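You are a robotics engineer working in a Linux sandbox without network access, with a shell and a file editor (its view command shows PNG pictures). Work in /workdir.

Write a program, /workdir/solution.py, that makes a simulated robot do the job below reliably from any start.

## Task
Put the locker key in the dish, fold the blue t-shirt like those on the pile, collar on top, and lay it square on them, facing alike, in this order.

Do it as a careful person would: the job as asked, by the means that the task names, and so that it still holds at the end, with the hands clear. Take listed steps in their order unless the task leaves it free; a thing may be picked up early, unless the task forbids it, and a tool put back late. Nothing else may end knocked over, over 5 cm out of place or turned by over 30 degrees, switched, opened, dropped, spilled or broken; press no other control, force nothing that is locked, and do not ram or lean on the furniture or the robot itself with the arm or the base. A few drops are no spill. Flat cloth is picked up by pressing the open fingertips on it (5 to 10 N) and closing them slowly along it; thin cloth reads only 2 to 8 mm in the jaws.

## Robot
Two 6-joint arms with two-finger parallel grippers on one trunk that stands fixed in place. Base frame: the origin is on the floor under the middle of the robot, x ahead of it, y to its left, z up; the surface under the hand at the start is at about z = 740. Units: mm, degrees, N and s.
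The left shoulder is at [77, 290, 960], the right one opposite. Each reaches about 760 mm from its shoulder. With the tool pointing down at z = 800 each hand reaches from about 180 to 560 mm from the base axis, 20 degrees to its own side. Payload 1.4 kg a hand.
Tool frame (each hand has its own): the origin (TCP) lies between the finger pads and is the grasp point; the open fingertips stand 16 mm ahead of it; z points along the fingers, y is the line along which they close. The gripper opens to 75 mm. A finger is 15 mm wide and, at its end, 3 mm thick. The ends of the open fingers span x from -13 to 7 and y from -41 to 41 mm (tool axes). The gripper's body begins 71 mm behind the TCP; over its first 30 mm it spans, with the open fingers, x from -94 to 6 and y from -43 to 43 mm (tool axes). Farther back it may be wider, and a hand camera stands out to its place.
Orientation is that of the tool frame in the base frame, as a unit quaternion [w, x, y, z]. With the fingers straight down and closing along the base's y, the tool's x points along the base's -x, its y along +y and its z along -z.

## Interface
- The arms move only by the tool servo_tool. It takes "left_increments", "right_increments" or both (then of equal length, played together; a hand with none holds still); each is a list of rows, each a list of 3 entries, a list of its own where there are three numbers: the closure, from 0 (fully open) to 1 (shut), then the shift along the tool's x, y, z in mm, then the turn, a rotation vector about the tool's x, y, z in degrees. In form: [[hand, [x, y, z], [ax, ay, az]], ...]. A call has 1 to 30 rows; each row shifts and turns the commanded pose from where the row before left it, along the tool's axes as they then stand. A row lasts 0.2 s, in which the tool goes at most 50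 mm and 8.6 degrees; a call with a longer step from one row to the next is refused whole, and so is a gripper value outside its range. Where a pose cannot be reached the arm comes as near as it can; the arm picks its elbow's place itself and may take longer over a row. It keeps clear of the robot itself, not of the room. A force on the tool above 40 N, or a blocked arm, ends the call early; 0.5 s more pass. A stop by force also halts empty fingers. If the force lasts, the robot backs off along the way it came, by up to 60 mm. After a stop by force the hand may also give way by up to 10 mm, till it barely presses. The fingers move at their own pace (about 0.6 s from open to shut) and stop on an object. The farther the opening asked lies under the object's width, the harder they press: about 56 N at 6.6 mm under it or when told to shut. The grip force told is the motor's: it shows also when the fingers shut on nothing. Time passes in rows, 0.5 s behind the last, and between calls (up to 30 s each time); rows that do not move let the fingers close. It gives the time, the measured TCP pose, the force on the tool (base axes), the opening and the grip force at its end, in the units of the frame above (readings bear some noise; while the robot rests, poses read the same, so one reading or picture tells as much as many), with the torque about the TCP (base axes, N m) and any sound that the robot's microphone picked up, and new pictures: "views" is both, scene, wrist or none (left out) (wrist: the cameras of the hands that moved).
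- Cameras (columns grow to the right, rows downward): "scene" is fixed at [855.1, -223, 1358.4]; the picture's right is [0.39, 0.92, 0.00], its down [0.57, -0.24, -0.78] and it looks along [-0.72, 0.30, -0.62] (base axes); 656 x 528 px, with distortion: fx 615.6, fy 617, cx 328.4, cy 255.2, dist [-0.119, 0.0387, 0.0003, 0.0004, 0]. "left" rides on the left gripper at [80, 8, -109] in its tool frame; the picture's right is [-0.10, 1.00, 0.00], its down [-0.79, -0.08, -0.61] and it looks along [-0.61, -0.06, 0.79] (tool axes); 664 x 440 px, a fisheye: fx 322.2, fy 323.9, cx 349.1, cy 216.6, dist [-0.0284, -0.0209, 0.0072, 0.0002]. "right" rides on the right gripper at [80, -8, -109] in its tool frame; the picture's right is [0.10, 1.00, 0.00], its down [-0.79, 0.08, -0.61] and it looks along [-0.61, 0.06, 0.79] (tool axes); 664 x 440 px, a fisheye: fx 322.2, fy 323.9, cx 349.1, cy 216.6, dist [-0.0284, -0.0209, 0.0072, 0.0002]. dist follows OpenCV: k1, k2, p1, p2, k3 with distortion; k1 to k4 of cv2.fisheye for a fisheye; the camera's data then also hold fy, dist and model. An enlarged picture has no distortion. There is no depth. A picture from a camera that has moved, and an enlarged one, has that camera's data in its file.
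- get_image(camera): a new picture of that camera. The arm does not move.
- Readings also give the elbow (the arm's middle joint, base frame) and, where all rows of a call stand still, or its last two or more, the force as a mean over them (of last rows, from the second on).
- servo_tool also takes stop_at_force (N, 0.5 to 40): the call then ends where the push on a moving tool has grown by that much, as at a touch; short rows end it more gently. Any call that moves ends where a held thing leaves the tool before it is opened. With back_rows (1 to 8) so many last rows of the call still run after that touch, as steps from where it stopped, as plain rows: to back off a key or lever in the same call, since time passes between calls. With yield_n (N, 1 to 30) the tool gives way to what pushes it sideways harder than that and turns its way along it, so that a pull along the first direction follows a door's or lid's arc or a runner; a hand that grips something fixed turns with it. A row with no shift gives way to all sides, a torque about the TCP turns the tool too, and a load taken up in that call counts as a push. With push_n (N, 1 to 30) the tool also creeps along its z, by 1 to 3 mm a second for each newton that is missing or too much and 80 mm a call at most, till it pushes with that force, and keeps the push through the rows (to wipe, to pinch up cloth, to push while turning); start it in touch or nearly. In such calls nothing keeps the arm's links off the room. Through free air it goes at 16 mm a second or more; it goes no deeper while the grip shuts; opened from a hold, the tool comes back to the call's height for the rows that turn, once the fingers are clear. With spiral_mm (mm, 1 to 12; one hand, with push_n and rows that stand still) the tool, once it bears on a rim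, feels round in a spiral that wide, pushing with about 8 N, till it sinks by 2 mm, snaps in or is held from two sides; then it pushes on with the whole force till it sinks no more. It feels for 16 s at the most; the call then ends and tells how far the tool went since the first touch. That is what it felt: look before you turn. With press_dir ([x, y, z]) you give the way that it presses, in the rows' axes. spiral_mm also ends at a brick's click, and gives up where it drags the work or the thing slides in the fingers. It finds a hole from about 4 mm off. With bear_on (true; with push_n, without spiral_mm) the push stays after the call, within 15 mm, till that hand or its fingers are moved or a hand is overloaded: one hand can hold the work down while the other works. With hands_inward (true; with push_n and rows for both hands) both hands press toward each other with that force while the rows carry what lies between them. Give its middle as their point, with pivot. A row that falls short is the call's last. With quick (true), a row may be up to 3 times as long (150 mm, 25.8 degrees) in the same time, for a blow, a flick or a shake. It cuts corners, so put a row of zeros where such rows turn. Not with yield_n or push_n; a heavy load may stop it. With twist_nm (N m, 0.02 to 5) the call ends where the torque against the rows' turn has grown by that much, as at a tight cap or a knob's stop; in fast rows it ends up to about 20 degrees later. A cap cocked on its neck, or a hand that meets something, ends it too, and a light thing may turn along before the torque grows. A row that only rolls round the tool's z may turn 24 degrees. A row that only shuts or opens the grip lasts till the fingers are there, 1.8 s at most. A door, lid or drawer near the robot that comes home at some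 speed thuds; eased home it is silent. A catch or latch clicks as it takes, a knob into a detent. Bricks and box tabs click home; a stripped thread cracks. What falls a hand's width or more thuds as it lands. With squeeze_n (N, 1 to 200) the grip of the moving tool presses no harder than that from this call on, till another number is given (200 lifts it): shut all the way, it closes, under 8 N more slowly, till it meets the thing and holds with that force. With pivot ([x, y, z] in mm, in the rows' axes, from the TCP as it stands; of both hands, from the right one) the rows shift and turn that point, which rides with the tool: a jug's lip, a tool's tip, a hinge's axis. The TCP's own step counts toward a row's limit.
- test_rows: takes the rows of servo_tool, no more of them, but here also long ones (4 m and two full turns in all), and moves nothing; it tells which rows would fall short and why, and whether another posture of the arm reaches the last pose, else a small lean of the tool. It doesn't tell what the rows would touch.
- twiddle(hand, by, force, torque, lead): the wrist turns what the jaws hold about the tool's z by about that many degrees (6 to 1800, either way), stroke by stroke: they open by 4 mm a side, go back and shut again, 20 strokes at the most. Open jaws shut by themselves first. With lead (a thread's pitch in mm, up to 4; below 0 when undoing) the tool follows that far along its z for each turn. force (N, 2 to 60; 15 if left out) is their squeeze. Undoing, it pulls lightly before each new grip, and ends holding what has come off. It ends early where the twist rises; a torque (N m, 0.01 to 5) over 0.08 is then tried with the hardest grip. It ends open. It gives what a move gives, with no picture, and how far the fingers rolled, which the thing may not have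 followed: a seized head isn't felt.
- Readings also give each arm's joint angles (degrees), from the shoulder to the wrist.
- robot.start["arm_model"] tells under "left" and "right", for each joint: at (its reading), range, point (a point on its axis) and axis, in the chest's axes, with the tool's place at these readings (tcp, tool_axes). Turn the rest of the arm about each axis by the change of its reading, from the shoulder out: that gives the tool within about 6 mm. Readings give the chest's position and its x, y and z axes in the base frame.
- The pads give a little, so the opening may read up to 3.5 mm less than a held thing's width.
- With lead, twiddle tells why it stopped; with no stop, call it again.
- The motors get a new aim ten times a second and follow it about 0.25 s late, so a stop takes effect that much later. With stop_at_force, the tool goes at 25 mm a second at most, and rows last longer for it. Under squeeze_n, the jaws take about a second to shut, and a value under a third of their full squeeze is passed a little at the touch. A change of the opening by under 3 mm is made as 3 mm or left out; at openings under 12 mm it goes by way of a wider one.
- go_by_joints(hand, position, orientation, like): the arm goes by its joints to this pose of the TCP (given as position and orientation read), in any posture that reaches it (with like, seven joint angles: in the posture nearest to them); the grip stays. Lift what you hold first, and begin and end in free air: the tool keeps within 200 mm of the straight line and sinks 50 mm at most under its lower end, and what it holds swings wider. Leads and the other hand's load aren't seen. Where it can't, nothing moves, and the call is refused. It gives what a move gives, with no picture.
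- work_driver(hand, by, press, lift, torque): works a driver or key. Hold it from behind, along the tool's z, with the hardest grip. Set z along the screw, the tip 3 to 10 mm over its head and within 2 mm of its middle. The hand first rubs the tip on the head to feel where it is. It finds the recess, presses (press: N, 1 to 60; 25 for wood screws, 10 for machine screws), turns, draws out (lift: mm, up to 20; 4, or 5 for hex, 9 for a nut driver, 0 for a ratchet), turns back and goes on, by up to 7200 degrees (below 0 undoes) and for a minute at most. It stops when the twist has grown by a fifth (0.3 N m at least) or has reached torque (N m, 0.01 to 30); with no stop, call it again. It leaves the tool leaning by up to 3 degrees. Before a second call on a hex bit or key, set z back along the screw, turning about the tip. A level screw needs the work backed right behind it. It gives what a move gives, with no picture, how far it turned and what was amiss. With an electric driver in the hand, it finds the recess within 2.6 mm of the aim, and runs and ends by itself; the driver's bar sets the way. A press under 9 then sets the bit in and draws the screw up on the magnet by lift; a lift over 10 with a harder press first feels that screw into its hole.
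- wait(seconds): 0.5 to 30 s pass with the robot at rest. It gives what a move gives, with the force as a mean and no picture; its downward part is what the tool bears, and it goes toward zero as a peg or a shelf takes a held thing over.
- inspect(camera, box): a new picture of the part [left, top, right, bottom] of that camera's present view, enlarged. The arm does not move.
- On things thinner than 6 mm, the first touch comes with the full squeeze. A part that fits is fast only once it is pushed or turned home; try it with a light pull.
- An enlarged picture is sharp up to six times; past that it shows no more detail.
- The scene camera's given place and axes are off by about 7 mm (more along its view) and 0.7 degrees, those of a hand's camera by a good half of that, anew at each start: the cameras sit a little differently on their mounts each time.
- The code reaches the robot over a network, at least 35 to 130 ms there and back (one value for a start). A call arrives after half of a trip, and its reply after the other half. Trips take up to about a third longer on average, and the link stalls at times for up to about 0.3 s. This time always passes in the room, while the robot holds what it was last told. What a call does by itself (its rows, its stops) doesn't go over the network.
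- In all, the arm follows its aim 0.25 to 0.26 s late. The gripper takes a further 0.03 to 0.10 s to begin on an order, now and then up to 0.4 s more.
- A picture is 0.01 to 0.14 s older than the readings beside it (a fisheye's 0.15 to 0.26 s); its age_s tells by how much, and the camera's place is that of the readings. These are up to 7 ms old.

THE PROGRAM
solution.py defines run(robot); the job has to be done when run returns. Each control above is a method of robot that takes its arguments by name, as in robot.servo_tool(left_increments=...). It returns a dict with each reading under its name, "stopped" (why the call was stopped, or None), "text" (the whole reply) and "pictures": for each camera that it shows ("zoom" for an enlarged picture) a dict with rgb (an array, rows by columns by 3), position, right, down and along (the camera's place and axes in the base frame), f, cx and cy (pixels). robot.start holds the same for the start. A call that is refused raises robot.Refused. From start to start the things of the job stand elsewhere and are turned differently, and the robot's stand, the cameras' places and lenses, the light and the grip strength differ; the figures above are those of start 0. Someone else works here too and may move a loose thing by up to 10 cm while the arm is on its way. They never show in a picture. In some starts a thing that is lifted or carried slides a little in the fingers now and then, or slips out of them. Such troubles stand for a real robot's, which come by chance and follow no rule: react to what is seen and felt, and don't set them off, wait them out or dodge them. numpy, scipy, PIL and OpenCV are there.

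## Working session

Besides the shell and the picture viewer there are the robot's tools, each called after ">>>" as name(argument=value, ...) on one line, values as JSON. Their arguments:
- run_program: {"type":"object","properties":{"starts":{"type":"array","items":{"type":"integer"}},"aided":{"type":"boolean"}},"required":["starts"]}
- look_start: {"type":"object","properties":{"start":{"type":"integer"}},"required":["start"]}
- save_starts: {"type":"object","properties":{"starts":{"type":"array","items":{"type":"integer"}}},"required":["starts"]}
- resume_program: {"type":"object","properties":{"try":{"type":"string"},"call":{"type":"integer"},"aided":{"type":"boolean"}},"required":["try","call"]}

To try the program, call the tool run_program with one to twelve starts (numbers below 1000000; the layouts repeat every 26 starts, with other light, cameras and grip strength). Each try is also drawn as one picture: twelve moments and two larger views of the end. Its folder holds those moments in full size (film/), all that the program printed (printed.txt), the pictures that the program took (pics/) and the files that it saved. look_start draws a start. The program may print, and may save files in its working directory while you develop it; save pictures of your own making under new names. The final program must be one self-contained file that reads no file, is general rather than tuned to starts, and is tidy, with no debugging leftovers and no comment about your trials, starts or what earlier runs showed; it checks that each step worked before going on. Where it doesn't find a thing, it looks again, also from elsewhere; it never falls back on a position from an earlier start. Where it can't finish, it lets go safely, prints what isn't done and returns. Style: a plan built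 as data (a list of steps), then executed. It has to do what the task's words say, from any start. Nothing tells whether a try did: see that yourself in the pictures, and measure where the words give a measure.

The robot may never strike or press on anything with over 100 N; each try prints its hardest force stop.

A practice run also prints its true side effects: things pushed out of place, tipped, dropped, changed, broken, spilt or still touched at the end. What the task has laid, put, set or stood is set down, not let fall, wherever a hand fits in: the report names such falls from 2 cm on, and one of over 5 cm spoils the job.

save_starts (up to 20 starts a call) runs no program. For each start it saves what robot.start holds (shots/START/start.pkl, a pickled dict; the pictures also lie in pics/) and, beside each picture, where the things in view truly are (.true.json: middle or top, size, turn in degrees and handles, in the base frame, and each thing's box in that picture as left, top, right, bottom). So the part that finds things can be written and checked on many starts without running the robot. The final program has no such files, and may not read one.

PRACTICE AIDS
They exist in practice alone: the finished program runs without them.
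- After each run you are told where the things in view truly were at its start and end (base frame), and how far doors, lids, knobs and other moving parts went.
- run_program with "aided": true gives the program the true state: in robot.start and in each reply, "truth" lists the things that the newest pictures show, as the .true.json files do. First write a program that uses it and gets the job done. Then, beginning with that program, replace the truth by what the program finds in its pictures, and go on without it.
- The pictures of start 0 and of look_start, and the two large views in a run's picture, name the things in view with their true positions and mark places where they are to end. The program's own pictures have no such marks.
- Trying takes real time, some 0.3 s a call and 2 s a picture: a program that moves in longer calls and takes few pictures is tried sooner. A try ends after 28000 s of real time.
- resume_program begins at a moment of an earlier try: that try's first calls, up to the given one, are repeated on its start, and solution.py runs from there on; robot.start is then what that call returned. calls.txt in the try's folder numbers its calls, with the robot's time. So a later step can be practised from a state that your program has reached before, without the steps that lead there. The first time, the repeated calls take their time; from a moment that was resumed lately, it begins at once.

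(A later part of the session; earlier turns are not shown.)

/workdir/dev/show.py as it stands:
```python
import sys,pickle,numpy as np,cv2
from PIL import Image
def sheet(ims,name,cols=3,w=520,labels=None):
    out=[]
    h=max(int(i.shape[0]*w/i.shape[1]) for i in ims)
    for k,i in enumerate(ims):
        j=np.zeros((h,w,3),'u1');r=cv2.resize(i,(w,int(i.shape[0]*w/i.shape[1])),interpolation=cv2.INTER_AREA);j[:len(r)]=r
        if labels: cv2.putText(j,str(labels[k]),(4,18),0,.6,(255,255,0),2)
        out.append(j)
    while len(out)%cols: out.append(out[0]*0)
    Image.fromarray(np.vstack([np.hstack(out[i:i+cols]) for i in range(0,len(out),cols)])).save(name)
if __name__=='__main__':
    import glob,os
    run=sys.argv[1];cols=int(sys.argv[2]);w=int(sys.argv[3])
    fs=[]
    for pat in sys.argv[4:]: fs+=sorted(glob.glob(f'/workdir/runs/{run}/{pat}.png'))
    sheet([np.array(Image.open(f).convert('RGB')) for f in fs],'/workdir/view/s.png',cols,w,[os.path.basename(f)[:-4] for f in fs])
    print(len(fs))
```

```bash
cd /workdir && ls -la . dev && cat dev/lib.py && cat dev/e7.py && cat dev/mk.sh
```

```text
.:
total 48
drwxr-xr-x  9 agent agent  4096 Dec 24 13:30 .
drwxr-xr-x 22 root  root   4096 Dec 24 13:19 ..
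drwxr-xr-x  2 agent agent  4096 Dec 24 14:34 __pycache__
drwxr-xr-x  2 agent agent  4096 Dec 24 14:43 dev
drwxr-xr-x  2 agent agent  4096 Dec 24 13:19 pics
drwxr-xr-x 60 agent agent  4096 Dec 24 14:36 runs
drwxr-xr-x 28 agent agent  4096 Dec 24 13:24 shots
-rw-r--r--  1 agent agent 11617 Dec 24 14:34 solution.py
drwxr-xr-x  3 agent agent  4096 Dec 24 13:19 start0
drwxr-xr-x  2 agent agent  4096 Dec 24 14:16 view

dev:
total 104
drwxr-xr-x 2 agent agent  4096 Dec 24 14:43 .
drwxr-xr-x 9 agent agent  4096 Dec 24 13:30 ..
-rw-r--r-- 1 agent agent  2240 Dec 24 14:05 ba.py
-rw-r--r-- 1 agent agent  2445 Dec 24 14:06 ba2.py
-rw-r--r-- 1 agent agent  4664 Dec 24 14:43 cal.py
-rw-r--r-- 1 agent agent  2605 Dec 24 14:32 chain.py
-rw-r--r-- 1 agent agent   641 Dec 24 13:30 e1.py
-rw-r--r-- 1 agent agent  1132 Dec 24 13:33 e2.py
-rw-r--r-- 1 agent agent   912 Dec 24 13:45 e3.py
-rw-r--r-- 1 agent agent  1156 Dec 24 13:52 e4.py
-rw-r--r-- 1 agent agent  1179 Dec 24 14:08 e5.py
-rw-r--r-- 1 agent agent  1732 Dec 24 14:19 e6.py
-rw-r--r-- 1 agent agent  1450 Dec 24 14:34 e7.py
-rw-r--r-- 1 agent agent  1752 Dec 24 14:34 fake.py
-rw-r--r-- 1 agent agent  1341 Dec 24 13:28 kin.py
-rw-r--r-- 1 agent agent 10178 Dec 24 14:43 lib.py
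-rwxr-xr-x 1 agent agent   100 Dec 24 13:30 mk.sh
-rw-r--r-- 1 agent agent   671 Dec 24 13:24 mont.py
-rw-r--r-- 1 agent agent  1350 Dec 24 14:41 mos.py
-rw-r--r-- 1 agent agent  1393 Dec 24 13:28 ortho0.py
-rw-r--r-- 1 agent agent   917 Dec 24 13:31 show.py
-rw-r--r-- 1 agent agent  1154 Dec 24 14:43 t.py
-rw-r--r-- 1 agent agent  1530 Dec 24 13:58 v.py
import numpy as np, cv2, time, pickle, itertools
from scipy.spatial.transform import Rotation as Rot
np.set_printoptions(precision=1,suppress=True,linewidth=160)
HANDS=('left','right'); SIDE={'left':1,'right':-1}
TABLE=740.
def vec(*a): return np.array(a,float)
def unit(v):
    v=np.asarray(v,float); return v/(np.linalg.norm(v)+1e-12)
def R_of(q): return Rot.from_quat([q[1],q[2],q[3],q[0]]).as_matrix()
def rot(axis,deg): return Rot.from_rotvec(unit(axis)*np.radians(deg)).as_matrix()
DOWN=np.diag([-1.,1,-1])
X,Y,Z=np.eye(3)
def ori(yaw=0,tilt=0,roll=0):
    """fingers lean by tilt toward heading yaw; roll turns the hand about the vertical before leaning"""
    return rot(Z,yaw)@rot(Y,-tilt)@rot(Z,roll)@DOWN
LO=vec(-148,-88,2,-88,2,-118); HI=vec(173,118,175,88,178,118)
def ik(h,p,R):
    """joint angles (6) and the spare reach in mm"""
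    s=SIDE[h]; w=np.asarray(p)-166.3*R[:,2]-44*R[:,0]-vec(60,300*s,960)
    az=np.arctan2(w[1],w[0]); e=vec(np.cos(az),np.sin(az),0); n=np.cross(Z,e)
    z=R[:,2]; u=unit(z-(z@n)*n); side=np.degrees(np.arcsin(np.clip(z@n,-1,1)))
    w=w-74*u; r,hh=w@e-20,w[2]; d=np.hypot(r,hh); L1,L2=264.,252.24
    dd=np.clip(d,30,L1+L2-1e-6)
    a=np.arctan2(hh,r)+np.arccos((L1*L1+dd*dd-L2*L2)/(2*L1*dd))
    b=a-np.arccos(np.clip((dd*dd-L1*L1-L2*L2)/(2*L1*L2),-1,1))
    q2=90-np.degrees(a); fore=np.degrees(b)-13.76
    q3=90-fore-q2
    q4=(fore-np.degrees(np.arctan2(u[2],u@e))+180)%360-180
    x0=np.cross(n,u); y0=np.cross(z,x0)
    q6=np.degrees(np.arctan2(R[:,0]@y0,R[:,0]@x0))
    return vec(-s*np.degrees(az),q2,q3,q4,90+s*side,-s*q6),L1+L2-d
def margin(h,p,R):
    q,sp=ik(h,p,R); return min((q-LO).min(),(HI-q).min(),sp/2)
def azim(h,p): return np.degrees(np.arctan2(p[1]-300*SIDE[h],p[0]-60))
def project(c,P):
    d=P-c['position'];x=d@c['right'];y=d@c['down'];z=d@c['along']
    k=c.get('dist')
    if c.get('model')=='fisheye':
        r=np.hypot(x,y)+1e-9;th=np.arctan2(r,z);t2=th*th
        s=th*(1+t2*(k[0]+t2*(k[1]+t2*(k[2]+t2*k[3]))))/r
        return c['f']*x*s+c['cx'],c['fy']*y*s+c['cy'],th<1.08
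    x=x/z;y=y/z;r2=x*x+y*y
    if k is None: k=np.zeros(5)
    s=1+r2*(k[0]+r2*(k[1]+r2*k[4]))
    return c['f']*(x*s+2*k[2]*x*y+k[3]*(r2+2*x*x))+c['cx'],c.get('fy',c['f'])*(y*s+k[2]*(r2+2*y*y)+2*k[3]*x*y)+c['cy'],(z>0)&(r2<1)
def slerp(R0,R1,t): return R0@Rot.from_rotvec(Rot.from_matrix(R0.T@R1).as_rotvec()*t).as_matrix()
def angle(R0,R1): return np.degrees(Rot.from_matrix(R0.T@R1).magnitude())
def dbg(*a):
    with open('dbg.txt','a') as f: print(*a,file=f)
class Bot:
    def __init__(s,robot):
        s.r=robot; s.last=robot.start; s.log=[robot.start]; s.n=0
        s.cmd={h:s.pose(h) for h in HANDS}
        s.g={h:(1. if s.last[h+'_finger_gap']<20 else 0.) for h in HANDS}
    def pose(s,h): return np.array(s.last[h+'_position']),R_of(s.last[h+'_orientation'])
    def note(s,r,tag=''):
        s.last=r; s.n+=1; r['cmd']=dict(s.cmd); s.log.append(r)
        out=f"#{s.n} t={r['t']} {tag}"
        for h in HANDS:
            p,R=s.pose(h)
            out+=f" | {h[0]} {p} e{p-s.cmd[h][0]} {angle(R,s.cmd[h][1]):.1f} F{np.array(r[h+'_contact_force'])} g{r[h+'_finger_gap']}"
        dbg(out, r['stopped'] or '', [l for l in r['text'].split('\n') if not l.startswith(('t:','left_','right_','chest','left joints','right joints'))] or '')
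    def play(s,paths,tag='',**kw):
        n=max(len(v) for v in paths.values())
        for i0 in range(0,n,30):
            a={}
            for h,path in paths.items():
                p,R=s.cmd[h]; rows=[]
                for i in range(i0,min(n,i0+30)):
                    p1,R1,g=path[min(i,len(path)-1)]
                    if margin(h,p1,R1)<0: dbg('UNREACH',h,p1,ik(h,p1,R1))
                    rows.append([float(g),(R.T@(p1-p)).tolist(),np.degrees(Rot.from_matrix(R.T@R1).as_rotvec()).tolist()])
                    p,R=p1,R1
                s.cmd[h]=(p,R); s.g[h]=g; a[h+'_increments']=rows
            k=dict(kw)
            if i0+30<n: k.pop('views',None)
            t0=time.time()
            r=s.r.servo_tool(**a,**k); s.note(r,tag+f' ({time.time()-t0:.1f}s)')
            if r['stopped']: break
        return r
    def path(s,goals,step=40,turn=7,n=None):
        """goals: hand -> list of (p,R[,g]); all lists equally long"""
        out={h:[] for h in goals}; cur={h:(*s.cmd[h],s.g[h]) for h in goals}
        for i in range(len(next(iter(goals.values())))):
            tg={h:(np.array(v[i][0],float),v[i][1],v[i][2] if len(v[i])>2 else cur[h][2]) for h,v in goals.items()}
            m=n or int(np.ceil(max(max(np.linalg.norm(tg[h][0]-cur[h][0])/step,angle(tg[h][1],cur[h][1])/turn,1) for h in goals)))
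            for h in goals:
                for j in range(1,m+1):
                    t=j/m; out[h].append((cur[h][0]*(1-t)+tg[h][0]*t,slerp(cur[h][1],tg[h][1],t),cur[h][2]*(1-t)+tg[h][2]*t))
            cur=tg
        return out
    def go(s,left=None,right=None,step=40,turn=7,n=None,tag='',**kw):
        goals={h:(v if isinstance(v,list) else [v]) for h,v in(('left',left),('right',right)) if v is not None}
        return s.play(s.path(goals,step,turn,n),tag,**kw)
    def save(s): pickle.dump(s.log,open('log.pkl','wb'))

    def sync(s,h): s.cmd[h]=s.pose(h)
    def truth(s):
        for t in s.last.get('truth',[]):
            if t['name']=='blue t-shirt': return t
    def hold(s,hands,g,n,**kw):
        return s.play(s.path({h:[(*s.cmd[h],g)] for h in hands},n=n),**kw)
def fk(h,q):
    """tool pose, and each joint's point and axis"""
    s=SIDE[h]
    pts=[vec(60,300*s,920),vec(80,300*s,960),vec(80,300*s,1224),vec(325,300*s,1284),vec(325,300*s,1210),vec(325,300*s,1174)]
    axs=[-s*Z,Y,Y,Y,s*X,s*Z]; R=np.eye(3); t=np.zeros(3); out=[]
    for p,a,d in zip(pts,axs,np.asarray(q)-vec(0,0,90,90,90,0)):
        out.append((R@p+t,R@a)); Ri=rot(a,d); t=t+R@(p-Ri@p); R=R@Ri
    return R@vec(281,300*s,1043.7)+t,R@DOWN,out
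def jac(h,q,at=None):
    p,R,js=fk(h,q); p=p if at is None else at
    return np.array([np.r_[np.cross(a,p-o)/1000,a] for o,a in js]).T
def joints(r,h): return np.delete(np.array(r[h+'_joint angles']),2)
def ikv(h,p,R):
    s=SIDE[h]; z=R[...,2]; x=R[...,0]; w=p-166.3*z-44*x-vec(60,300*s,960)
    az=np.arctan2(w[...,1],w[...,0]); e=np.stack([np.cos(az),np.sin(az),0*az],-1); n=np.cross(Z,e)
    dot=lambda a,b:(a*b).sum(-1)
    zn=dot(z,n); u=z-zn[...,None]*n; u/=np.linalg.norm(u,axis=-1,keepdims=True)+1e-9
    w=w-74*u; r,hh=dot(w,e)-20,w[...,2]; d=np.hypot(r,hh); L1,L2=264.,252.24
    dd=np.clip(d,30,L1+L2-1e-6)
    a=np.arctan2(hh,r)+np.arccos((L1*L1+dd*dd-L2*L2)/(2*L1*dd))
    b=a-np.arccos(np.clip((dd*dd-L1*L1-L2*L2)/(2*L1*L2),-1,1))
    q2=90-np.degrees(a); fore=np.degrees(b)-13.76
    q4=(fore-np.degrees(np.arctan2(u[...,2],dot(u,e)))+180)%360-180
    x0=np.cross(n,u); y0=np.cross(z,x0)
    q=np.stack([-s*np.degrees(az),q2,90-fore-q2,q4,90+s*np.degrees(np.arcsin(np.clip(zn,-1,1))),-s*np.degrees(np.arctan2(dot(x,y0),dot(x,x0)))],-1)
    return np.minimum(np.minimum(q-LO,HI-q).min(-1),(L1+L2-d)/2)
TILTS=np.arange(-20,136,2.5); GP=12.
def leaned(h,pt,roll,tilt):
    a=np.radians(azim(h,pt)); t=np.radians(np.asarray(tilt,float))
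    R=Rot.from_rotvec(t[...,None]*vec(np.sin(a),-np.cos(a),0)).as_matrix()@rot(Z,roll)@DOWN
    return pt-GP*R[...,2],R
def best_tilt(h,pt,roll,want=0,m=5):
    mg=ikv(h,*leaned(h,pt,roll,TILTS))
    ok=mg>=min(m,mg.max()-.3)
    return TILTS[ok][np.argmin(abs(TILTS[ok]-want))]
K=vec(78,78,78,35,13,13)
def pressed(h,p,R,F):
    q,_=ik(h,p,R); dq=np.degrees(jac(h,q,p+16*R[:,2])[:3].T@np.asarray(F,float)/K)
    return fk(h,q-dq)[:2]
class Bot2(Bot):
    """waypoints: (point, roll[, grip[, wanted tilt]])"""
    def init(s):
        s.at={h:(s.cmd[h][0]+GP*s.cmd[h][1][:,2],0.,0.) for h in HANDS}; return s
    def rows(s,goals,step=40,k=1):
        pts={h:[] for h in goals}; cur={h:(*s.at[h][:2],s.g[h],s.at[h][2]) for h in goals}
        for i in range(len(next(iter(goals.values())))):
            tg={}
            for h,v in goals.items():
                w=v[i]; pt=np.array(w[0],float); tg[h]=(pt,w[1],w[2] if len(w)>2 and w[2] is not None else cur[h][2],best_tilt(h,pt,w[1],w[3] if len(w)>3 else 0))
            st=step[i] if isinstance(step,list) else step
            m=int(np.ceil(max(max(np.linalg.norm(tg[h][0]-cur[h][0])/st,angle(leaned(h,*tg[h][:2],tg[h][3])[1],leaned(h,*cur[h][:2],cur[h][3])[1])/(8*k),1) for h in goals)))
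            for h in goals:
                for j in range(1,m+1):
                    t=j/m; pt,ro,g,ti=[a*(1-t)+b*t for a,b in zip(cur[h],tg[h])]
                    if ikv(h,*leaned(h,pt,ro,ti))<3: ti=best_tilt(h,pt,ro,ti,3.5)
                    pts[h].append((*leaned(h,pt,ro,ti),g))
            cur=tg
        for h in goals: s.at[h]=(cur[h][0],cur[h][1],cur[h][3])
        return pts
    def split(s,paths,k=1):
        return s.path(paths,step=49.5*k,turn=8.5*k)
    def mv(s,left=None,right=None,step=40,tag='',**kw):
        goals={h:(v if isinstance(v,list) else [v]) for h,v in(('left',left),('right',right)) if v is not None}
        k=3 if kw.get('quick') else 1
        return s.play(s.split(s.rows(goals,step,k),k),tag,**kw)
    def pinch(s,spots,F=6,nclose=5,**kw):
        """spots: hand -> (point on the support, roll)"""
        paths={}
        for h,(pt,roll) in spots.items():
            pt=np.array(pt,float)+4*Z; t=best_tilt(h,pt,roll); p,R=leaned(h,pt,roll,t); g=s.g[h]
            pp,Rp=pressed(h,p,R,F*Z); p0=s.cmd[h][0]
            path=[(p0+(p+12*Z-p0)*k/3,slerp(s.cmd[h][1],R,k/3),g) for k in(1,2,3)]+[(p+(pp-p)*k/2,slerp(R,Rp,k/2),g) for k in(0,1,2)]+[(pp+1.2*Z,Rp,g)]
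            path+=[(pp+1.2*Z*(k%2==0),Rp,g+(1-g)*k/nclose) for k in range(1,nclose+1)]+[(pp+1.2*Z*(k%2==0),Rp,1) for k in range(nclose+1,nclose+2)]
            paths[h]=path; s.at[h]=(pt,roll,t)
        return s.play(s.split(paths),'pinch',**kw)

def look(b,views='both',y=0):
    b.mv((vec(420,y+170,1190),-90,0,45),(vec(420,y-170,1190),90,0,45),step=48)
    return b.hold(HANDS,0,1,views=views)
def variant():
    import os
    return int(os.getcwd().split('start')[-1].split('_')[0])//26
def hd(a): return vec(np.cos(np.radians(a)),np.sin(np.radians(a)),0)
def head(v): return np.degrees(np.arctan2(v[1],v[0]))
def hem_hang(b):
    N=vec(305,256,740); a=azim('right',N)
    b.mv([(vec(330,400,1000),20,0),(vec(250,560,1000),50,0)],[(vec(330,-50,950),45,.4),(N+70*Z,a,.4)],step=48)
    b.pinch({'right':(N,a)})
    b.mv([(vec(250,560,1000),50),(vec(330,400,1000),20),(vec(440,290,900),-20,.4)],[(N+40*Z,a),(vec(300,50,800),55),(vec(310,-120,800),45)],step=45,views='scene')
    T=b.truth(); F=vec(*T['own_corners'][0]); F[2]=740
    d=unit((vec(310,-120,740)-F)); inw=np.cross(Z,d)
    P=F+d*22+inw*22; ro=head(-d)-90
    b.mv((P+70*Z,ro,.4),step=48)
    b.pinch({'left':(P,ro)})
def run(robot):
    b=Bot2(robot).init(); v=variant()
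    hem_hang(b)
    W=[435,460][v%2]; yc=40
    def both(cs,**kw):
        return b.mv([(vec(c[0],yc+W/2,745+c[1]),0) for c in cs],[(vec(c[0],yc-W/2,745+c[1]),0) for c in cs],step=[c[2] if len(c)>2 else 35 for c in cs],**kw)
    k=v//2%3
    x0=[560,380,330][k]
    both([(430,250,48),(x0,560,48),(x0,670,40)])
    b.hold(HANDS,1,3,views='scene'); dbg(b.truth())
    land=[[(620,620,30),(600,570),(440,530)],[(590,620,48),(570,560,48),(410,450,48)],[(570,630,81),(570,629),(480,470,120),(400,430,60)]][k]
    zl=[[(430,400),(440,150),(300,25)],[(360,380),(540,250),(300,25)]][v//6]
    both(land+zl,views='scene',**({'quick':True} if k==2 else {})); dbg(b.truth())
    l,r=b.at['left'][0],b.at['right'][0]
    b.mv([(l+2*Z,0,.6),(l+vec(0,0,100),0)],[(r+2*Z,0,.6),(r+vec(0,0,100),0)])
    look(b)
    dbg(b.truth())
    b.save()
#!/bin/bash
cd /workdir; cat dev/lib.py "$@" > solution.py; python3 -m py_compile solution.py; date
```

```bash
cd /workdir && cat dev/v.py dev/mos.py dev/fake.py dev/chain.py; cat dev/cal.py
```

```text
import sys,glob,pickle,re; sys.path.insert(0,'/workdir/dev')
from show import *
exec(open('/workdir/dev/lib.py').read())
def ortho(c,z=742,res=2.5,box=(150,950,-750,550),grid=True):
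    xs=np.arange(box[1],box[0],-res);ys=np.arange(box[3],box[2],-res)
    XX,YY=np.meshgrid(xs,ys,indexing='ij')
    u,v,ok=project(c,np.dstack([XX,YY,np.full_like(XX,z)]))
    u[~ok]=-9
    im=cv2.remap(c['rgb'],u.astype('f4'),v.astype('f4'),cv2.INTER_LINEAR)
    im=(255*(im/255.)**0.65).astype('u1')
    if grid:
        for x in range(200,box[1],100):
            for y in range(-900,1000,100):
                cv2.circle(im,(int((box[3]-y)/res),int((box[1]-x)/res)),2 if y==0 or x==500 else 1,(255,255,0),-1)
    return im
def runs(tag): return sorted(glob.glob(f'/workdir/runs/{tag}*'),key=lambda d:(d.split('/')[-1][:3],int(re.findall(r'\d+',d)[-1])))
def gam(im): return (255*(im/255.)**0.65).astype('u1')
if __name__=='__main__':
    # v.py tag cols width idx:cam[:o] ...
    ims=[];lab=[]
    for tag in sys.argv[1].split(','):
      for d in runs(tag):
        try: log=pickle.load(open(d+'/log.pkl','rb'))
        except Exception as e: print(d,e); continue
        for spec in sys.argv[4:]:
            s=spec.split(':')
            try: c=log[int(s[0])]['pictures'][s[1]]
            except Exception: print('missing',d,spec); continue
            ims.append(ortho(c) if len(s)>2 else gam(c['rgb'])); lab.append(d.split('/')[-1].replace('start','')+' '+spec)
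    sheet(ims,'/workdir/view/s.png',int(sys.argv[2]),int(sys.argv[3]),lab)
import sys; sys.path.insert(0,'/workdir/dev')
from v import *
FM={}
def fmask(c):
    g=cv2.GaussianBlur(c['rgb'],(0,0),1.5).astype('f4'); m=np.zeros(g.shape[:2],'u1')
    cv2.fillPoly(m,[np.array([[258,172],[276,172],[282,325],[430,325],[422,168],[442,168],[575,325],[520,440],[180,440],[135,325]])],1)
    return m
def mosaic(r,box=(150,850,-420,480),res=1.6,z=745):
    xs=np.arange(box[1],box[0],-res);ys=np.arange(box[3],box[2],-res);XX,YY=np.meshgrid(xs,ys,indexing='ij')
    out=[]
    for h in HANDS:
        c=r['pictures'][h];u,v,ok=project(c,np.dstack([XX,YY,np.full_like(XX,z)]));u[~ok]=-9
        out.append(cv2.remap(c['rgb'],u.astype('f4'),v.astype('f4'),cv2.INTER_LINEAR))
    return out
if __name__=='__main__':
    ims=[];lab=[]
    box=eval(sys.argv[5]) if len(sys.argv)>5 else (200,800,-380,420)
    for tag in sys.argv[1].split(','):
      for d in runs(tag):
        try: r=pickle.load(open(d+'/log.pkl','rb'))[int(sys.argv[4].split(':')[0])]
        except Exception as e: print(d,e); continue
        for h in sys.argv[4].split(':')[1:]:
            im=ortho(r['pictures'][h],745,1.5,box); g=im.mean(2); im=np.clip(im*(235/np.percentile(g,85))*1.15,0,255).astype('u1')
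            ims.append(im); lab.append(d.split('/')[-1].replace('start','')+h[0])
    sheet(ims,'/workdir/view/s.png',int(sys.argv[2]),int(sys.argv[3]),lab)
import sys,os,pickle,tempfile,numpy as np
from scipy.spatial.transform import Rotation as Rot
src=open('/workdir/solution.py').read()
class Fake:
    class Refused(Exception): pass
    def __init__(s,n,ref):
        s.start=pickle.load(open(f'/workdir/shots/{n%26}/start.pkl','rb')); s.s=dict(s.start); s.ref=ref; s.n=0; s.s['truth']=ref[0].get('truth',[]) if ref else []; s.start['truth']=s.s['truth']
    def servo_tool(s,**k):
        r=dict(s.s); q=3 if k.get('quick') else 1
        for h in('left','right'):
            rows=k.get(h+'_increments')
            if not rows: continue
            assert len(rows)<=30
            p=np.array(r[h+'_position']); R=Rot.from_quat(np.roll(r[h+'_orientation'],-1))
            for g,d,a in rows:
                assert 0<=g<=1 and np.linalg.norm(d)<=50*q and np.linalg.norm(a)<=8.6*q,(g,d,a)
                p=p+R.apply(d); R=R*Rot.from_rotvec(np.radians(a))
            r[h+'_position']=p.tolist(); r[h+'_orientation']=np.roll(R.as_quat(),1).tolist(); r[h+'_finger_gap']=max(3,75*(1-g)); n=len(rows)
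        r['t']=round(r['t']+.2*n+.6,1); r['stopped']=None; r['text']=f'rows {n}'; s.n+=1
        if s.ref and s.n<len(s.ref):
            r['truth']=s.ref[s.n].get('truth',r['truth'])
        s.s=r; return dict(r)
if __name__=='__main__':
    ref=pickle.load(open(f'/workdir/runs/{sys.argv[1]}/log.pkl','rb'))
    for n in map(int,sys.argv[2:]):
        d=tempfile.mkdtemp()+f'/start{n}'; os.makedirs(d); os.chdir(d); g={}
        exec(src,g); g['run'](Fake(n,ref)); print('==',n)
        for l in open('dbg.txt'):
            if l[0]=='#': print(l.split('|')[0],l.split('|')[1].split(' e[')[0],l.split('|')[2].split(' e[')[0],l.split('[')[-1].strip())
            elif l[0]!='{': print(l.strip()[:200])
import numpy as np, cv2
from scipy.linalg import solve_banded
def sim(rows,L=600,n=24,mu=.7,drag=0.004,lb=18,lin=0.5,dt=.002,init=None,settle=.6,x_e=-1e9):
    """rows: hand (x,z above table) every 0.2 s. returns shapes at each row"""
    h=L/n; g=9810.; rows=np.array(rows,float)
    P=np.c_[np.full(n+1,rows[0,0]),rows[0,1]-h*np.arange(n+1)] if init is None else init.copy()
    V=P*0; out=[]; hand=rows[0].copy(); hv=np.zeros(2); B=g*lb**3/h**4
    T=(len(rows)-1)*.2+settle; w=np.ones(n+1); w[0]=0
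    for k in range(int(T/dt)):
        t=k*dt; aim=np.array([np.interp(t,.2*np.arange(len(rows)),rows[:,i]) for i in(0,1)])
        hv+=dt*(196*(aim-hand)-28*hv); hand=hand+hv*dt
        tg=np.gradient(P,axis=0); tg/=np.linalg.norm(tg,axis=1,keepdims=True)+1e-9; nr=tg[:,::-1]*[1,-1]
        vn=(V*nr).sum(1,keepdims=True); A=np.array([0,-g])-drag*vn*abs(vn)*nr-lin*V
        c=P[:-2]-2*P[1:-1]+P[2:]; A[:-2]-=B*c;A[1:-1]+=2*B*c;A[2:]-=B*c
        Q=P+dt*(V+dt*A); Q[0]=hand; pen=np.zeros(n+1); used=np.zeros(n+1)
        for it in range(3):
            d=Q[1:]-Q[:-1]; l=np.linalg.norm(d,axis=1); u=d/l[:,None]
            ab=np.zeros((3,n)); ab[1]=w[1:]+w[:-1]+1e-4; o=-w[1:-1]*(u[1:]*u[:-1]).sum(1); ab[0,1:]=o; ab[2,:-1]=o
            lam=solve_banded((1,1),ab,l-h,check_finite=False)[:,None]*u
            Q[:-1]+=w[:-1,None]*lam; Q[1:]-=w[1:,None]*lam
            p=np.maximum(0,-Q[:,1])*(Q[:,0]>x_e)*(Q[:,1]>-15); Q[:,1]+=p; pen+=p
            s=Q[:,0]-P[:,0]-used; f=np.clip(-s,-mu*pen,mu*pen); Q[:,0]+=f-used; used=f
        V=(Q-P)/dt; P=Q
        if k%100==99: out.append(P.copy())
    return out
def draw(outs,name,cols=4):
    ims=[]
    for lab,out in outs:
        im=np.full((380,420,3),255,'u1'); f=lambda P:np.c_[(P[:,0]-100)/2,365-P[:,1]/2].astype(int)
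        for x in range(200,950,100): cv2.putText(im,str(x//100),((x-100)//2-4,378),0,.4,(0,0,0))
        for i,P in enumerate(out):
            c=i/len(out); Pz=P.copy()
            if i==len(out)-1: Pz[:,1]+=np.arange(len(P))[::-1]*1.2
            cv2.polylines(im,[f(Pz)],False,(int(255*(1-c)),120,int(255*c)) if i<len(out)-1 else (0,0,0),1 if i<len(out)-1 else 2)
        cv2.putText(im,lab,(5,15),0,.5,(0,0,0)); ims.append(im)
    while len(ims)%cols: ims.append(ims[0]*0)
    cv2.imwrite(name,np.vstack([np.hstack(ims[i:i+cols]) for i in range(0,len(ims),cols)]))
def way(pts,step=40):
    out=[np.array(pts[0],float)]
    for p in pts[1:]:
        st=p[2] if len(p)>2 else step; p=np.array(p[:2],float); a=out[-1]; m=max(1,int(np.ceil(np.linalg.norm(p-a)/st)))
        out+=[a+(p-a)*k/m for k in range(1,m+1)]
    return out
# ---- cameras
FINGERS=np.array([[250,160],[284,160],[292,315],[420,315],[414,156],[450,156],[590,320],[530,440],[170,440],[120,320]])
class View:
    """one picture; a wrist picture's pose follows from the arm's joints and their offsets"""
    def __init__(s,reply,name):
        c=reply['pictures'][name]; s.name=name; s.c=c; s.rgb=c['rgb']
        s.R0=np.c_[c['right'],c['down'],c['along']]; s.C0=np.array(c['position'],float)
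        s.free=np.ones(s.rgb.shape[:2],'u1')
        if name!='scene':
            s.q=joints(reply,name); s.J=jac(name,s.q,s.C0); s.gap=reply[name+'_finger_gap']
            cv2.fillPoly(s.free,[FINGERS],0)
            if s.gap<70: cv2.rectangle(s.free,(250,156),(450,440),0,-1)
        else: s.J=np.diag([1e-3*57.3]*3+[1.]*3)
        s.place(np.zeros(6))
    def place(s,off):
        d=s.J@np.radians(off); s.C=s.C0+1000*d[:3]; s.R=Rot.from_rotvec(d[3:]).as_matrix()@s.R0; return s
    def pixel(s,P):
        return project(dict(s.c,position=s.C,right=s.R[:,0],down=s.R[:,1],along=s.R[:,2]),P)
    def rays(s,uv):
        c=s.c; Km=np.array([[c['f'],0,c['cx']],[0,c['fy'],c['cy']],[0,0,1.]]); uv=np.asarray(uv,float).reshape(-1,1,2)
        n=(cv2.fisheye if c.get('model')=='fisheye' else cv2).undistortPoints(uv,Km,np.array(c['dist'],float))[:,0]
        n=np.c_[n,np.ones(len(n))]; return n/np.linalg.norm(n,axis=1,keepdims=True)
    def ground(s,uv,z=TABLE):
        d=s.rays(uv)@s.R.T; return s.C+d*((z-s.C[2])/d[:,2])[:,None]
    def maps(s,box,res,z):
        xs=np.arange(box[1],box[0],-res);ys=np.arange(box[3],box[2],-res);XX,YY=np.meshgrid(xs,ys,indexing='ij')
        u,v,ok=s.pixel(np.dstack([XX,YY,np.full_like(XX,z)])); u[~ok]=-9
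        return u.astype('f4'),v.astype('f4')
    def top(s,box,res,z=TABLE):
        u,v=s.maps(box,res,z)
        return cv2.remap(s.rgb,u,v,cv2.INTER_LINEAR),cv2.remap(s.free,u,v,cv2.INTER_NEAREST)>0
def features(w):
    u,v=w.maps((150,1050,-800,750),1.5,750.)
    g=(255*(w.rgb.mean(2)/255)**.6).astype('u1')
    im=cv2.remap(g,u,v,cv2.INTER_LINEAR); m=cv2.erode(cv2.remap(w.free,u,v,cv2.INTER_NEAREST),np.ones((13,13)))
    k,d=cv2.SIFT_create(1500,contrastThreshold=0.008).detectAndCompute(im,m)
    if len(k)<8: return None
    p=np.array([q.pt for q in k],'f4'); at=lambda a:cv2.remap(a,p[:,:1],p[:,1:],cv2.INTER_LINEAR)[:,0]
    bare=at(cv2.erode(im,np.ones((25,25))))>.8*np.percentile(im[m>0],80)
    return p,d,w.rays(np.c_[at(u),at(v)]),bare
PRIOR={'left':vec(.5,.6,.6,2.5,2.5,2.5),'right':vec(.5,.6,.6,2.5,2.5,2.5),'scene':vec(6,6,6,.5,.5,.5)}
PLAY=vec(.1,.1,.1,.5,.4,1.)
def calibrate(views):
    fs=[features(w) for w in views]; ia,ib,ra,rb,bare=[],[],[],[],[]
    for a,b in itertools.combinations(range(len(views)),2):
        if fs[a] is None or fs[b] is None or np.linalg.norm(views[a].C-views[b].C)<20: continue
        ms=[m for m,n in cv2.BFMatcher().knnMatch(fs[a][1],fs[b][1],k=2) if m.distance<.8*n.distance]
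        i,j=np.array([(m.queryIdx,m.trainIdx) for m in ms],int).reshape(-1,2).T
        near=np.linalg.norm(fs[a][0][i]-fs[b][0][j],axis=1)<80; i,j=i[near],j[near]
        if len(i)<8: continue
        A,inl=cv2.estimateAffine2D(fs[a][0][i],fs[b][0][j],ransacReprojThreshold=16.)
        if A is None or inl.sum()<8: continue
        i,j=i[inl[:,0]>0][:150],j[inl[:,0]>0][:150]
        ia+=[a]*len(i); ib+=[b]*len(i); ra+=list(fs[a][2][i]); rb+=list(fs[b][2][j]); bare+=list(fs[a][3][i]&fs[b][3][j])
    ia,ib,ra,rb,bare=map(np.array,(ia,ib,ra,rb,bare)); names=list(PRIOR); n=len(views)
    band=np.where(bare[:,None],[TABLE,TABLE],[TABLE,TABLE+65])
    def offsets(x):
        x=x.reshape(-1,6); return {k:x[i]*PRIOR[k] for i,k in enumerate(names)},x[3:]*PLAY
    def errors(x):
        off,play=offsets(x)
        for w,p in zip(views,play): w.place(off[w.name]+p*(w.name!='scene'))
        R,C=np.array([w.R for w in views]),np.array([w.C for w in views])
        a=np.einsum('nij,nj->ni',R[ia],ra); b=np.einsum('nij,nj->ni',R[ib],rb)
        ta=(C[ia,2,None]-band)/np.maximum(-a[:,2:],.05); d=C[ib]-C[ia]; ab=(a*b).sum(1)
        t=np.clip(((d*a).sum(1)-ab*(d*b).sum(1))/np.maximum(1-ab*ab,1e-6),ta[:,1],ta[:,0])
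        w=a*t[:,None]-d
        return (w/np.linalg.norm(w,axis=1,keepdims=True)-b)*320
    x=np.zeros(6*(3+n))
    for soft in (30,20,10,5,3,2,1.5,1.5):
        e=errors(x); wt=1/(1+(e*e).sum(1,keepdims=True)/soft**2)/max(1.5,soft/4)
        J=np.array([((errors(x+1e-3*d)-e)*wt).ravel()*1e3 for d in np.eye(len(x))]).T
        x=x-np.linalg.solve(J.T@J+np.eye(len(x)),J.T@(e*wt).ravel()+x)
    e=np.linalg.norm(errors(x),axis=1)
    return offsets(x)[0],(len(e),int(bare.sum()),round(float(np.median(e)),2),int((e[bare]<2).sum()))
```

View /workdir/start0/pics/000_scene.png

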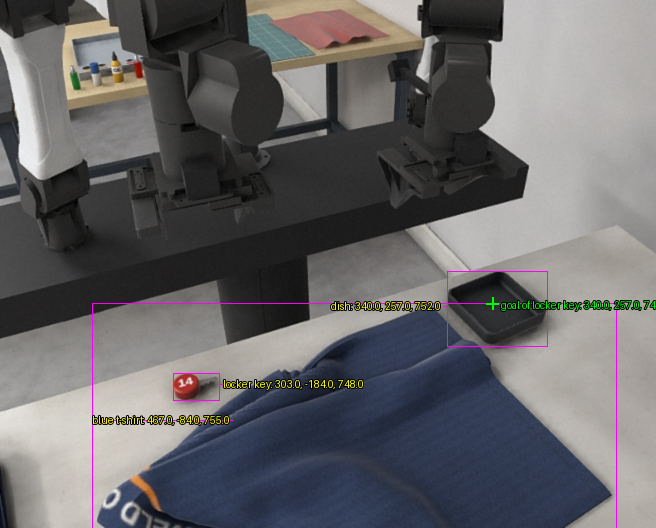

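```bash
cd /workdir && ls runs | tail -30 | tr '\n' ' '; cat runs/012_start55/dbg.txt | cut -c1-700; python3 dev/v.py 012 4 480 -1:left:o; cat shots/3/pics/000_scene.true.json | head -80
```

```text
010_start263 010_start289 010_start29 010_start3 010_start55 010_start81 011_start107 011_start133 011_start159 011_start185 011_start211 011_start237 011_start263 011_start289 011_start29 011_start3 011_start55 011_start81 012_start107 012_start133 012_start159 012_start185 012_start211 012_start237 012_start263 012_start289 012_start29 012_start3 012_start55 012_start81 #1 t=3.4  (2.9s) | l [ 247.4  556.7 1011.2] e[-2.  -2.5 -0.8] 0.5 F[-0.9 -6.  -2.6] g75.0 | r [301.4 246.4 825.7] e[-1.  -3.7  5.6] 0.8 F[ -5.1 -12.   -0.1] g45.1  
#2 t=6.6 pinch (26.6s) | l [ 247.4  557.1 1011.4] e[-2.  -2.1 -0.6] 0.4 F[-2.2 -3.7 -2.3] g75.0 | r [310.4 254.1 761.8] e[16.4 23.1 41.4] 6.9 F[0.2 0.4 8. ] g2.5  
#3 t=9.8  (45.7s) | l [437.3 289.7 915.6] e[-2.7 -0.3  3.6] 0.7 F[-7.5  1.4 -1.8] g45.1 | r [ 310.  -117.9  810.1] e[ 0.   2.1 -1.9] 0.5 F[ 3.   3.6 -1. ] g2.5  
#4 t=11.0  (13.4s) | l [503.6 254.4 826.1] e[-1.3 -0.5  4.1] 0.9 F[-10.3   1.4  -0.5] g45.1 | r [ 309.9 -118.1  810. ] e[-0.1  1.9 -2. ] 0.6 F[ 1.6  3.7 -0.3] g2.5  
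#5 t=14.1 pinch (40.3s) | l [502.4 252.3 757.7] e[ 7.8 -2.9 17.6] 1.8 F[-3.1  0.5  5.5] g2.5 | r [ 309.9 -118.2  810. ] e[-0.1  1.8 -2. ] 0.6 F[ 2.7  2.3 -1.5] g2.5  
#6 t=18.6  (57.0s) | l [ 369.9  257.7 1405.7] e[ 1.8 -1.4 -9.3] 2.4 F[-2.  -2.4 -7.5] g2.5 | r [ 372.8 -182.1 1405.1] e[ 4.  -0.3 -9.9] 2.0 F[2.8 1.6 4.6] g2.5  
#7 t=19.8  (12.9s) | l [ 369.8  257.8 1406.1] e[ 1.7 -1.3 -8.9] 2.2 F[ 0.2 -1.1 -3.7] g2.5 | r [ 371.6 -182.4 1407.5] e[ 2.8 -0.6 -7.5] 1.7 F[-1.1  1.3 -2.7] g2.5  
{'name': 'blue t-shirt', 'centre': [384.0, 61.0, 1088.0], 'corners': [[404.0, 326.0, 903.0], [323.0, -195.0, 854.0], [392.0, -174.0, 1433.0], [435.0, 335.0, 912.0]], 'top_z': 1433.0, 'own_corners': [[369.0, 251.0, 1379.0], [377.0, -162.0, 1420.0], [373.0, -180.0, 861.0], [425.0, 271.0, 908.0]], 'lies_open': 0.1, 'neck': [364.0, 92.0, 780.0]}
#8 t=26.0  (65.6s) | l [300.7 256.4 780.8] e[ 0.7 -1.1 -1.2] 0.9 F[ 4.   1.6 -1. ] g2.2 | r [ 299.4 -175.9  780.9] e[-0.6  1.6 -1.1] 0.9 F[ 5.6  0.6 -2.9] g2.5  
{'name': 'blue t-shirt', 'centre': [454.0, 52.0, 752.0], 'corners': [[277.0, 261.0, 764.0], [272.0, -176.0, 776.0], [590.0, -239.0, 749.0], [588.0, 330.0, 743.0]], 'top_z': 810.0, 'own_corners': [[277.0, 255.0, 776.0], [304.0, -162.0, 760.0], [598.0, -203.0, 755.0], [577.0, 257.0, 751.0]], 'lies_open': 0.47, 'neck': [553.0, 78.0, 742.0]}
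#9 t=27.4  (11.6s) | l [296.1 256.3 879.5] e[-3.9 -1.2 -2.5] 0.8 F[-1.9  0.7 -1.4] g30.2 | r [ 294.3 -178.8  878.1] e[-5.7 -1.3 -3.9] 1.2 F[ 1.  -0.6 -2.3] g30.5  
#10 t=30.6  (3.8s) | l [ 410.9  175.  1198.8] e[-1.1  2.1  0.3] 0.7 F[-3.2  3.7 -6.6] g75.0 | r [ 411.1 -173.5 1195.8] e[-0.9 -0.6 -2.7] 0.8 F[-3.2 -1.4 -5.9] g75.0  
#11 t=31.4  (3.7s) | l [ 411.1  174.7 1199.3] e[-0.9  1.8  0.8] 0.8 F[-1.1  2.4 -3.7] g75.0 | r [ 411.  -173.3 1196.1] e[-1.  -0.4 -2.4] 0.9 F[-1.1 -2.  -3.7] g75.0  
{'name': 'blue t-shirt', 'centre': [454.0, 53.0, 751.0], 'corners': [[274.0, 275.0, 742.0], [267.0, -170.0, 757.0], [590.0, -239.0, 749.0], [588.0, 330.0, 743.0]], 'top_z': 810.0, 'own_corners': [[274.0, 270.0, 753.0], [303.0, -152.0, 759.0], [598.0, -203.0, 755.0], [577.0, 257.0, 751.0]], 'lies_open': 0.47, 'neck': [553.0, 78.0, 742.0]}
{"time_s": 0.0, "things": [{"name": "locker key", "centre": [339.0, -194.0, 748.0], "size": [58.0, 34.0, 17.0], "yaw": 101.0, "tilt": 0, "foot_top_z": [740.0, 757.0], "box": [232, 208, 251, 222]}, {"name": "dish", "top": [479.0, 390.0, 744.0], "size": [94.0, 94.0], "yaw": -88.0}, {"name": "blue t-shirt", "centre": [467.0, 16.0, 755.0], "corners": [[648.0, 304.0, 742.0], [287.0, 276.0, 742.0], [454.0, -215.0, 773.0], [496.0, -210.0, 783.0]], "top_z": 803.0, "own_corners": [[648.0, 304.0, 742.0], [287.0, 276.0, 742.0], [372.0, 12.0, 741.0], [561.0, 31.0, 741.0]], "lies_open": 0.39, "neck": [453.0, -71.0, 772.0], "box": [184, 222, 383, 435]}, {"name": "dish", "centre": [479.0, 390.0, 752.0], "size": [110.0, 110.0, 25.0], "yaw": -88.0, "tilt": 0, "foot_top_z": [740.0, 765.0], "box": [315, 377, 389, 449]}]}
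```

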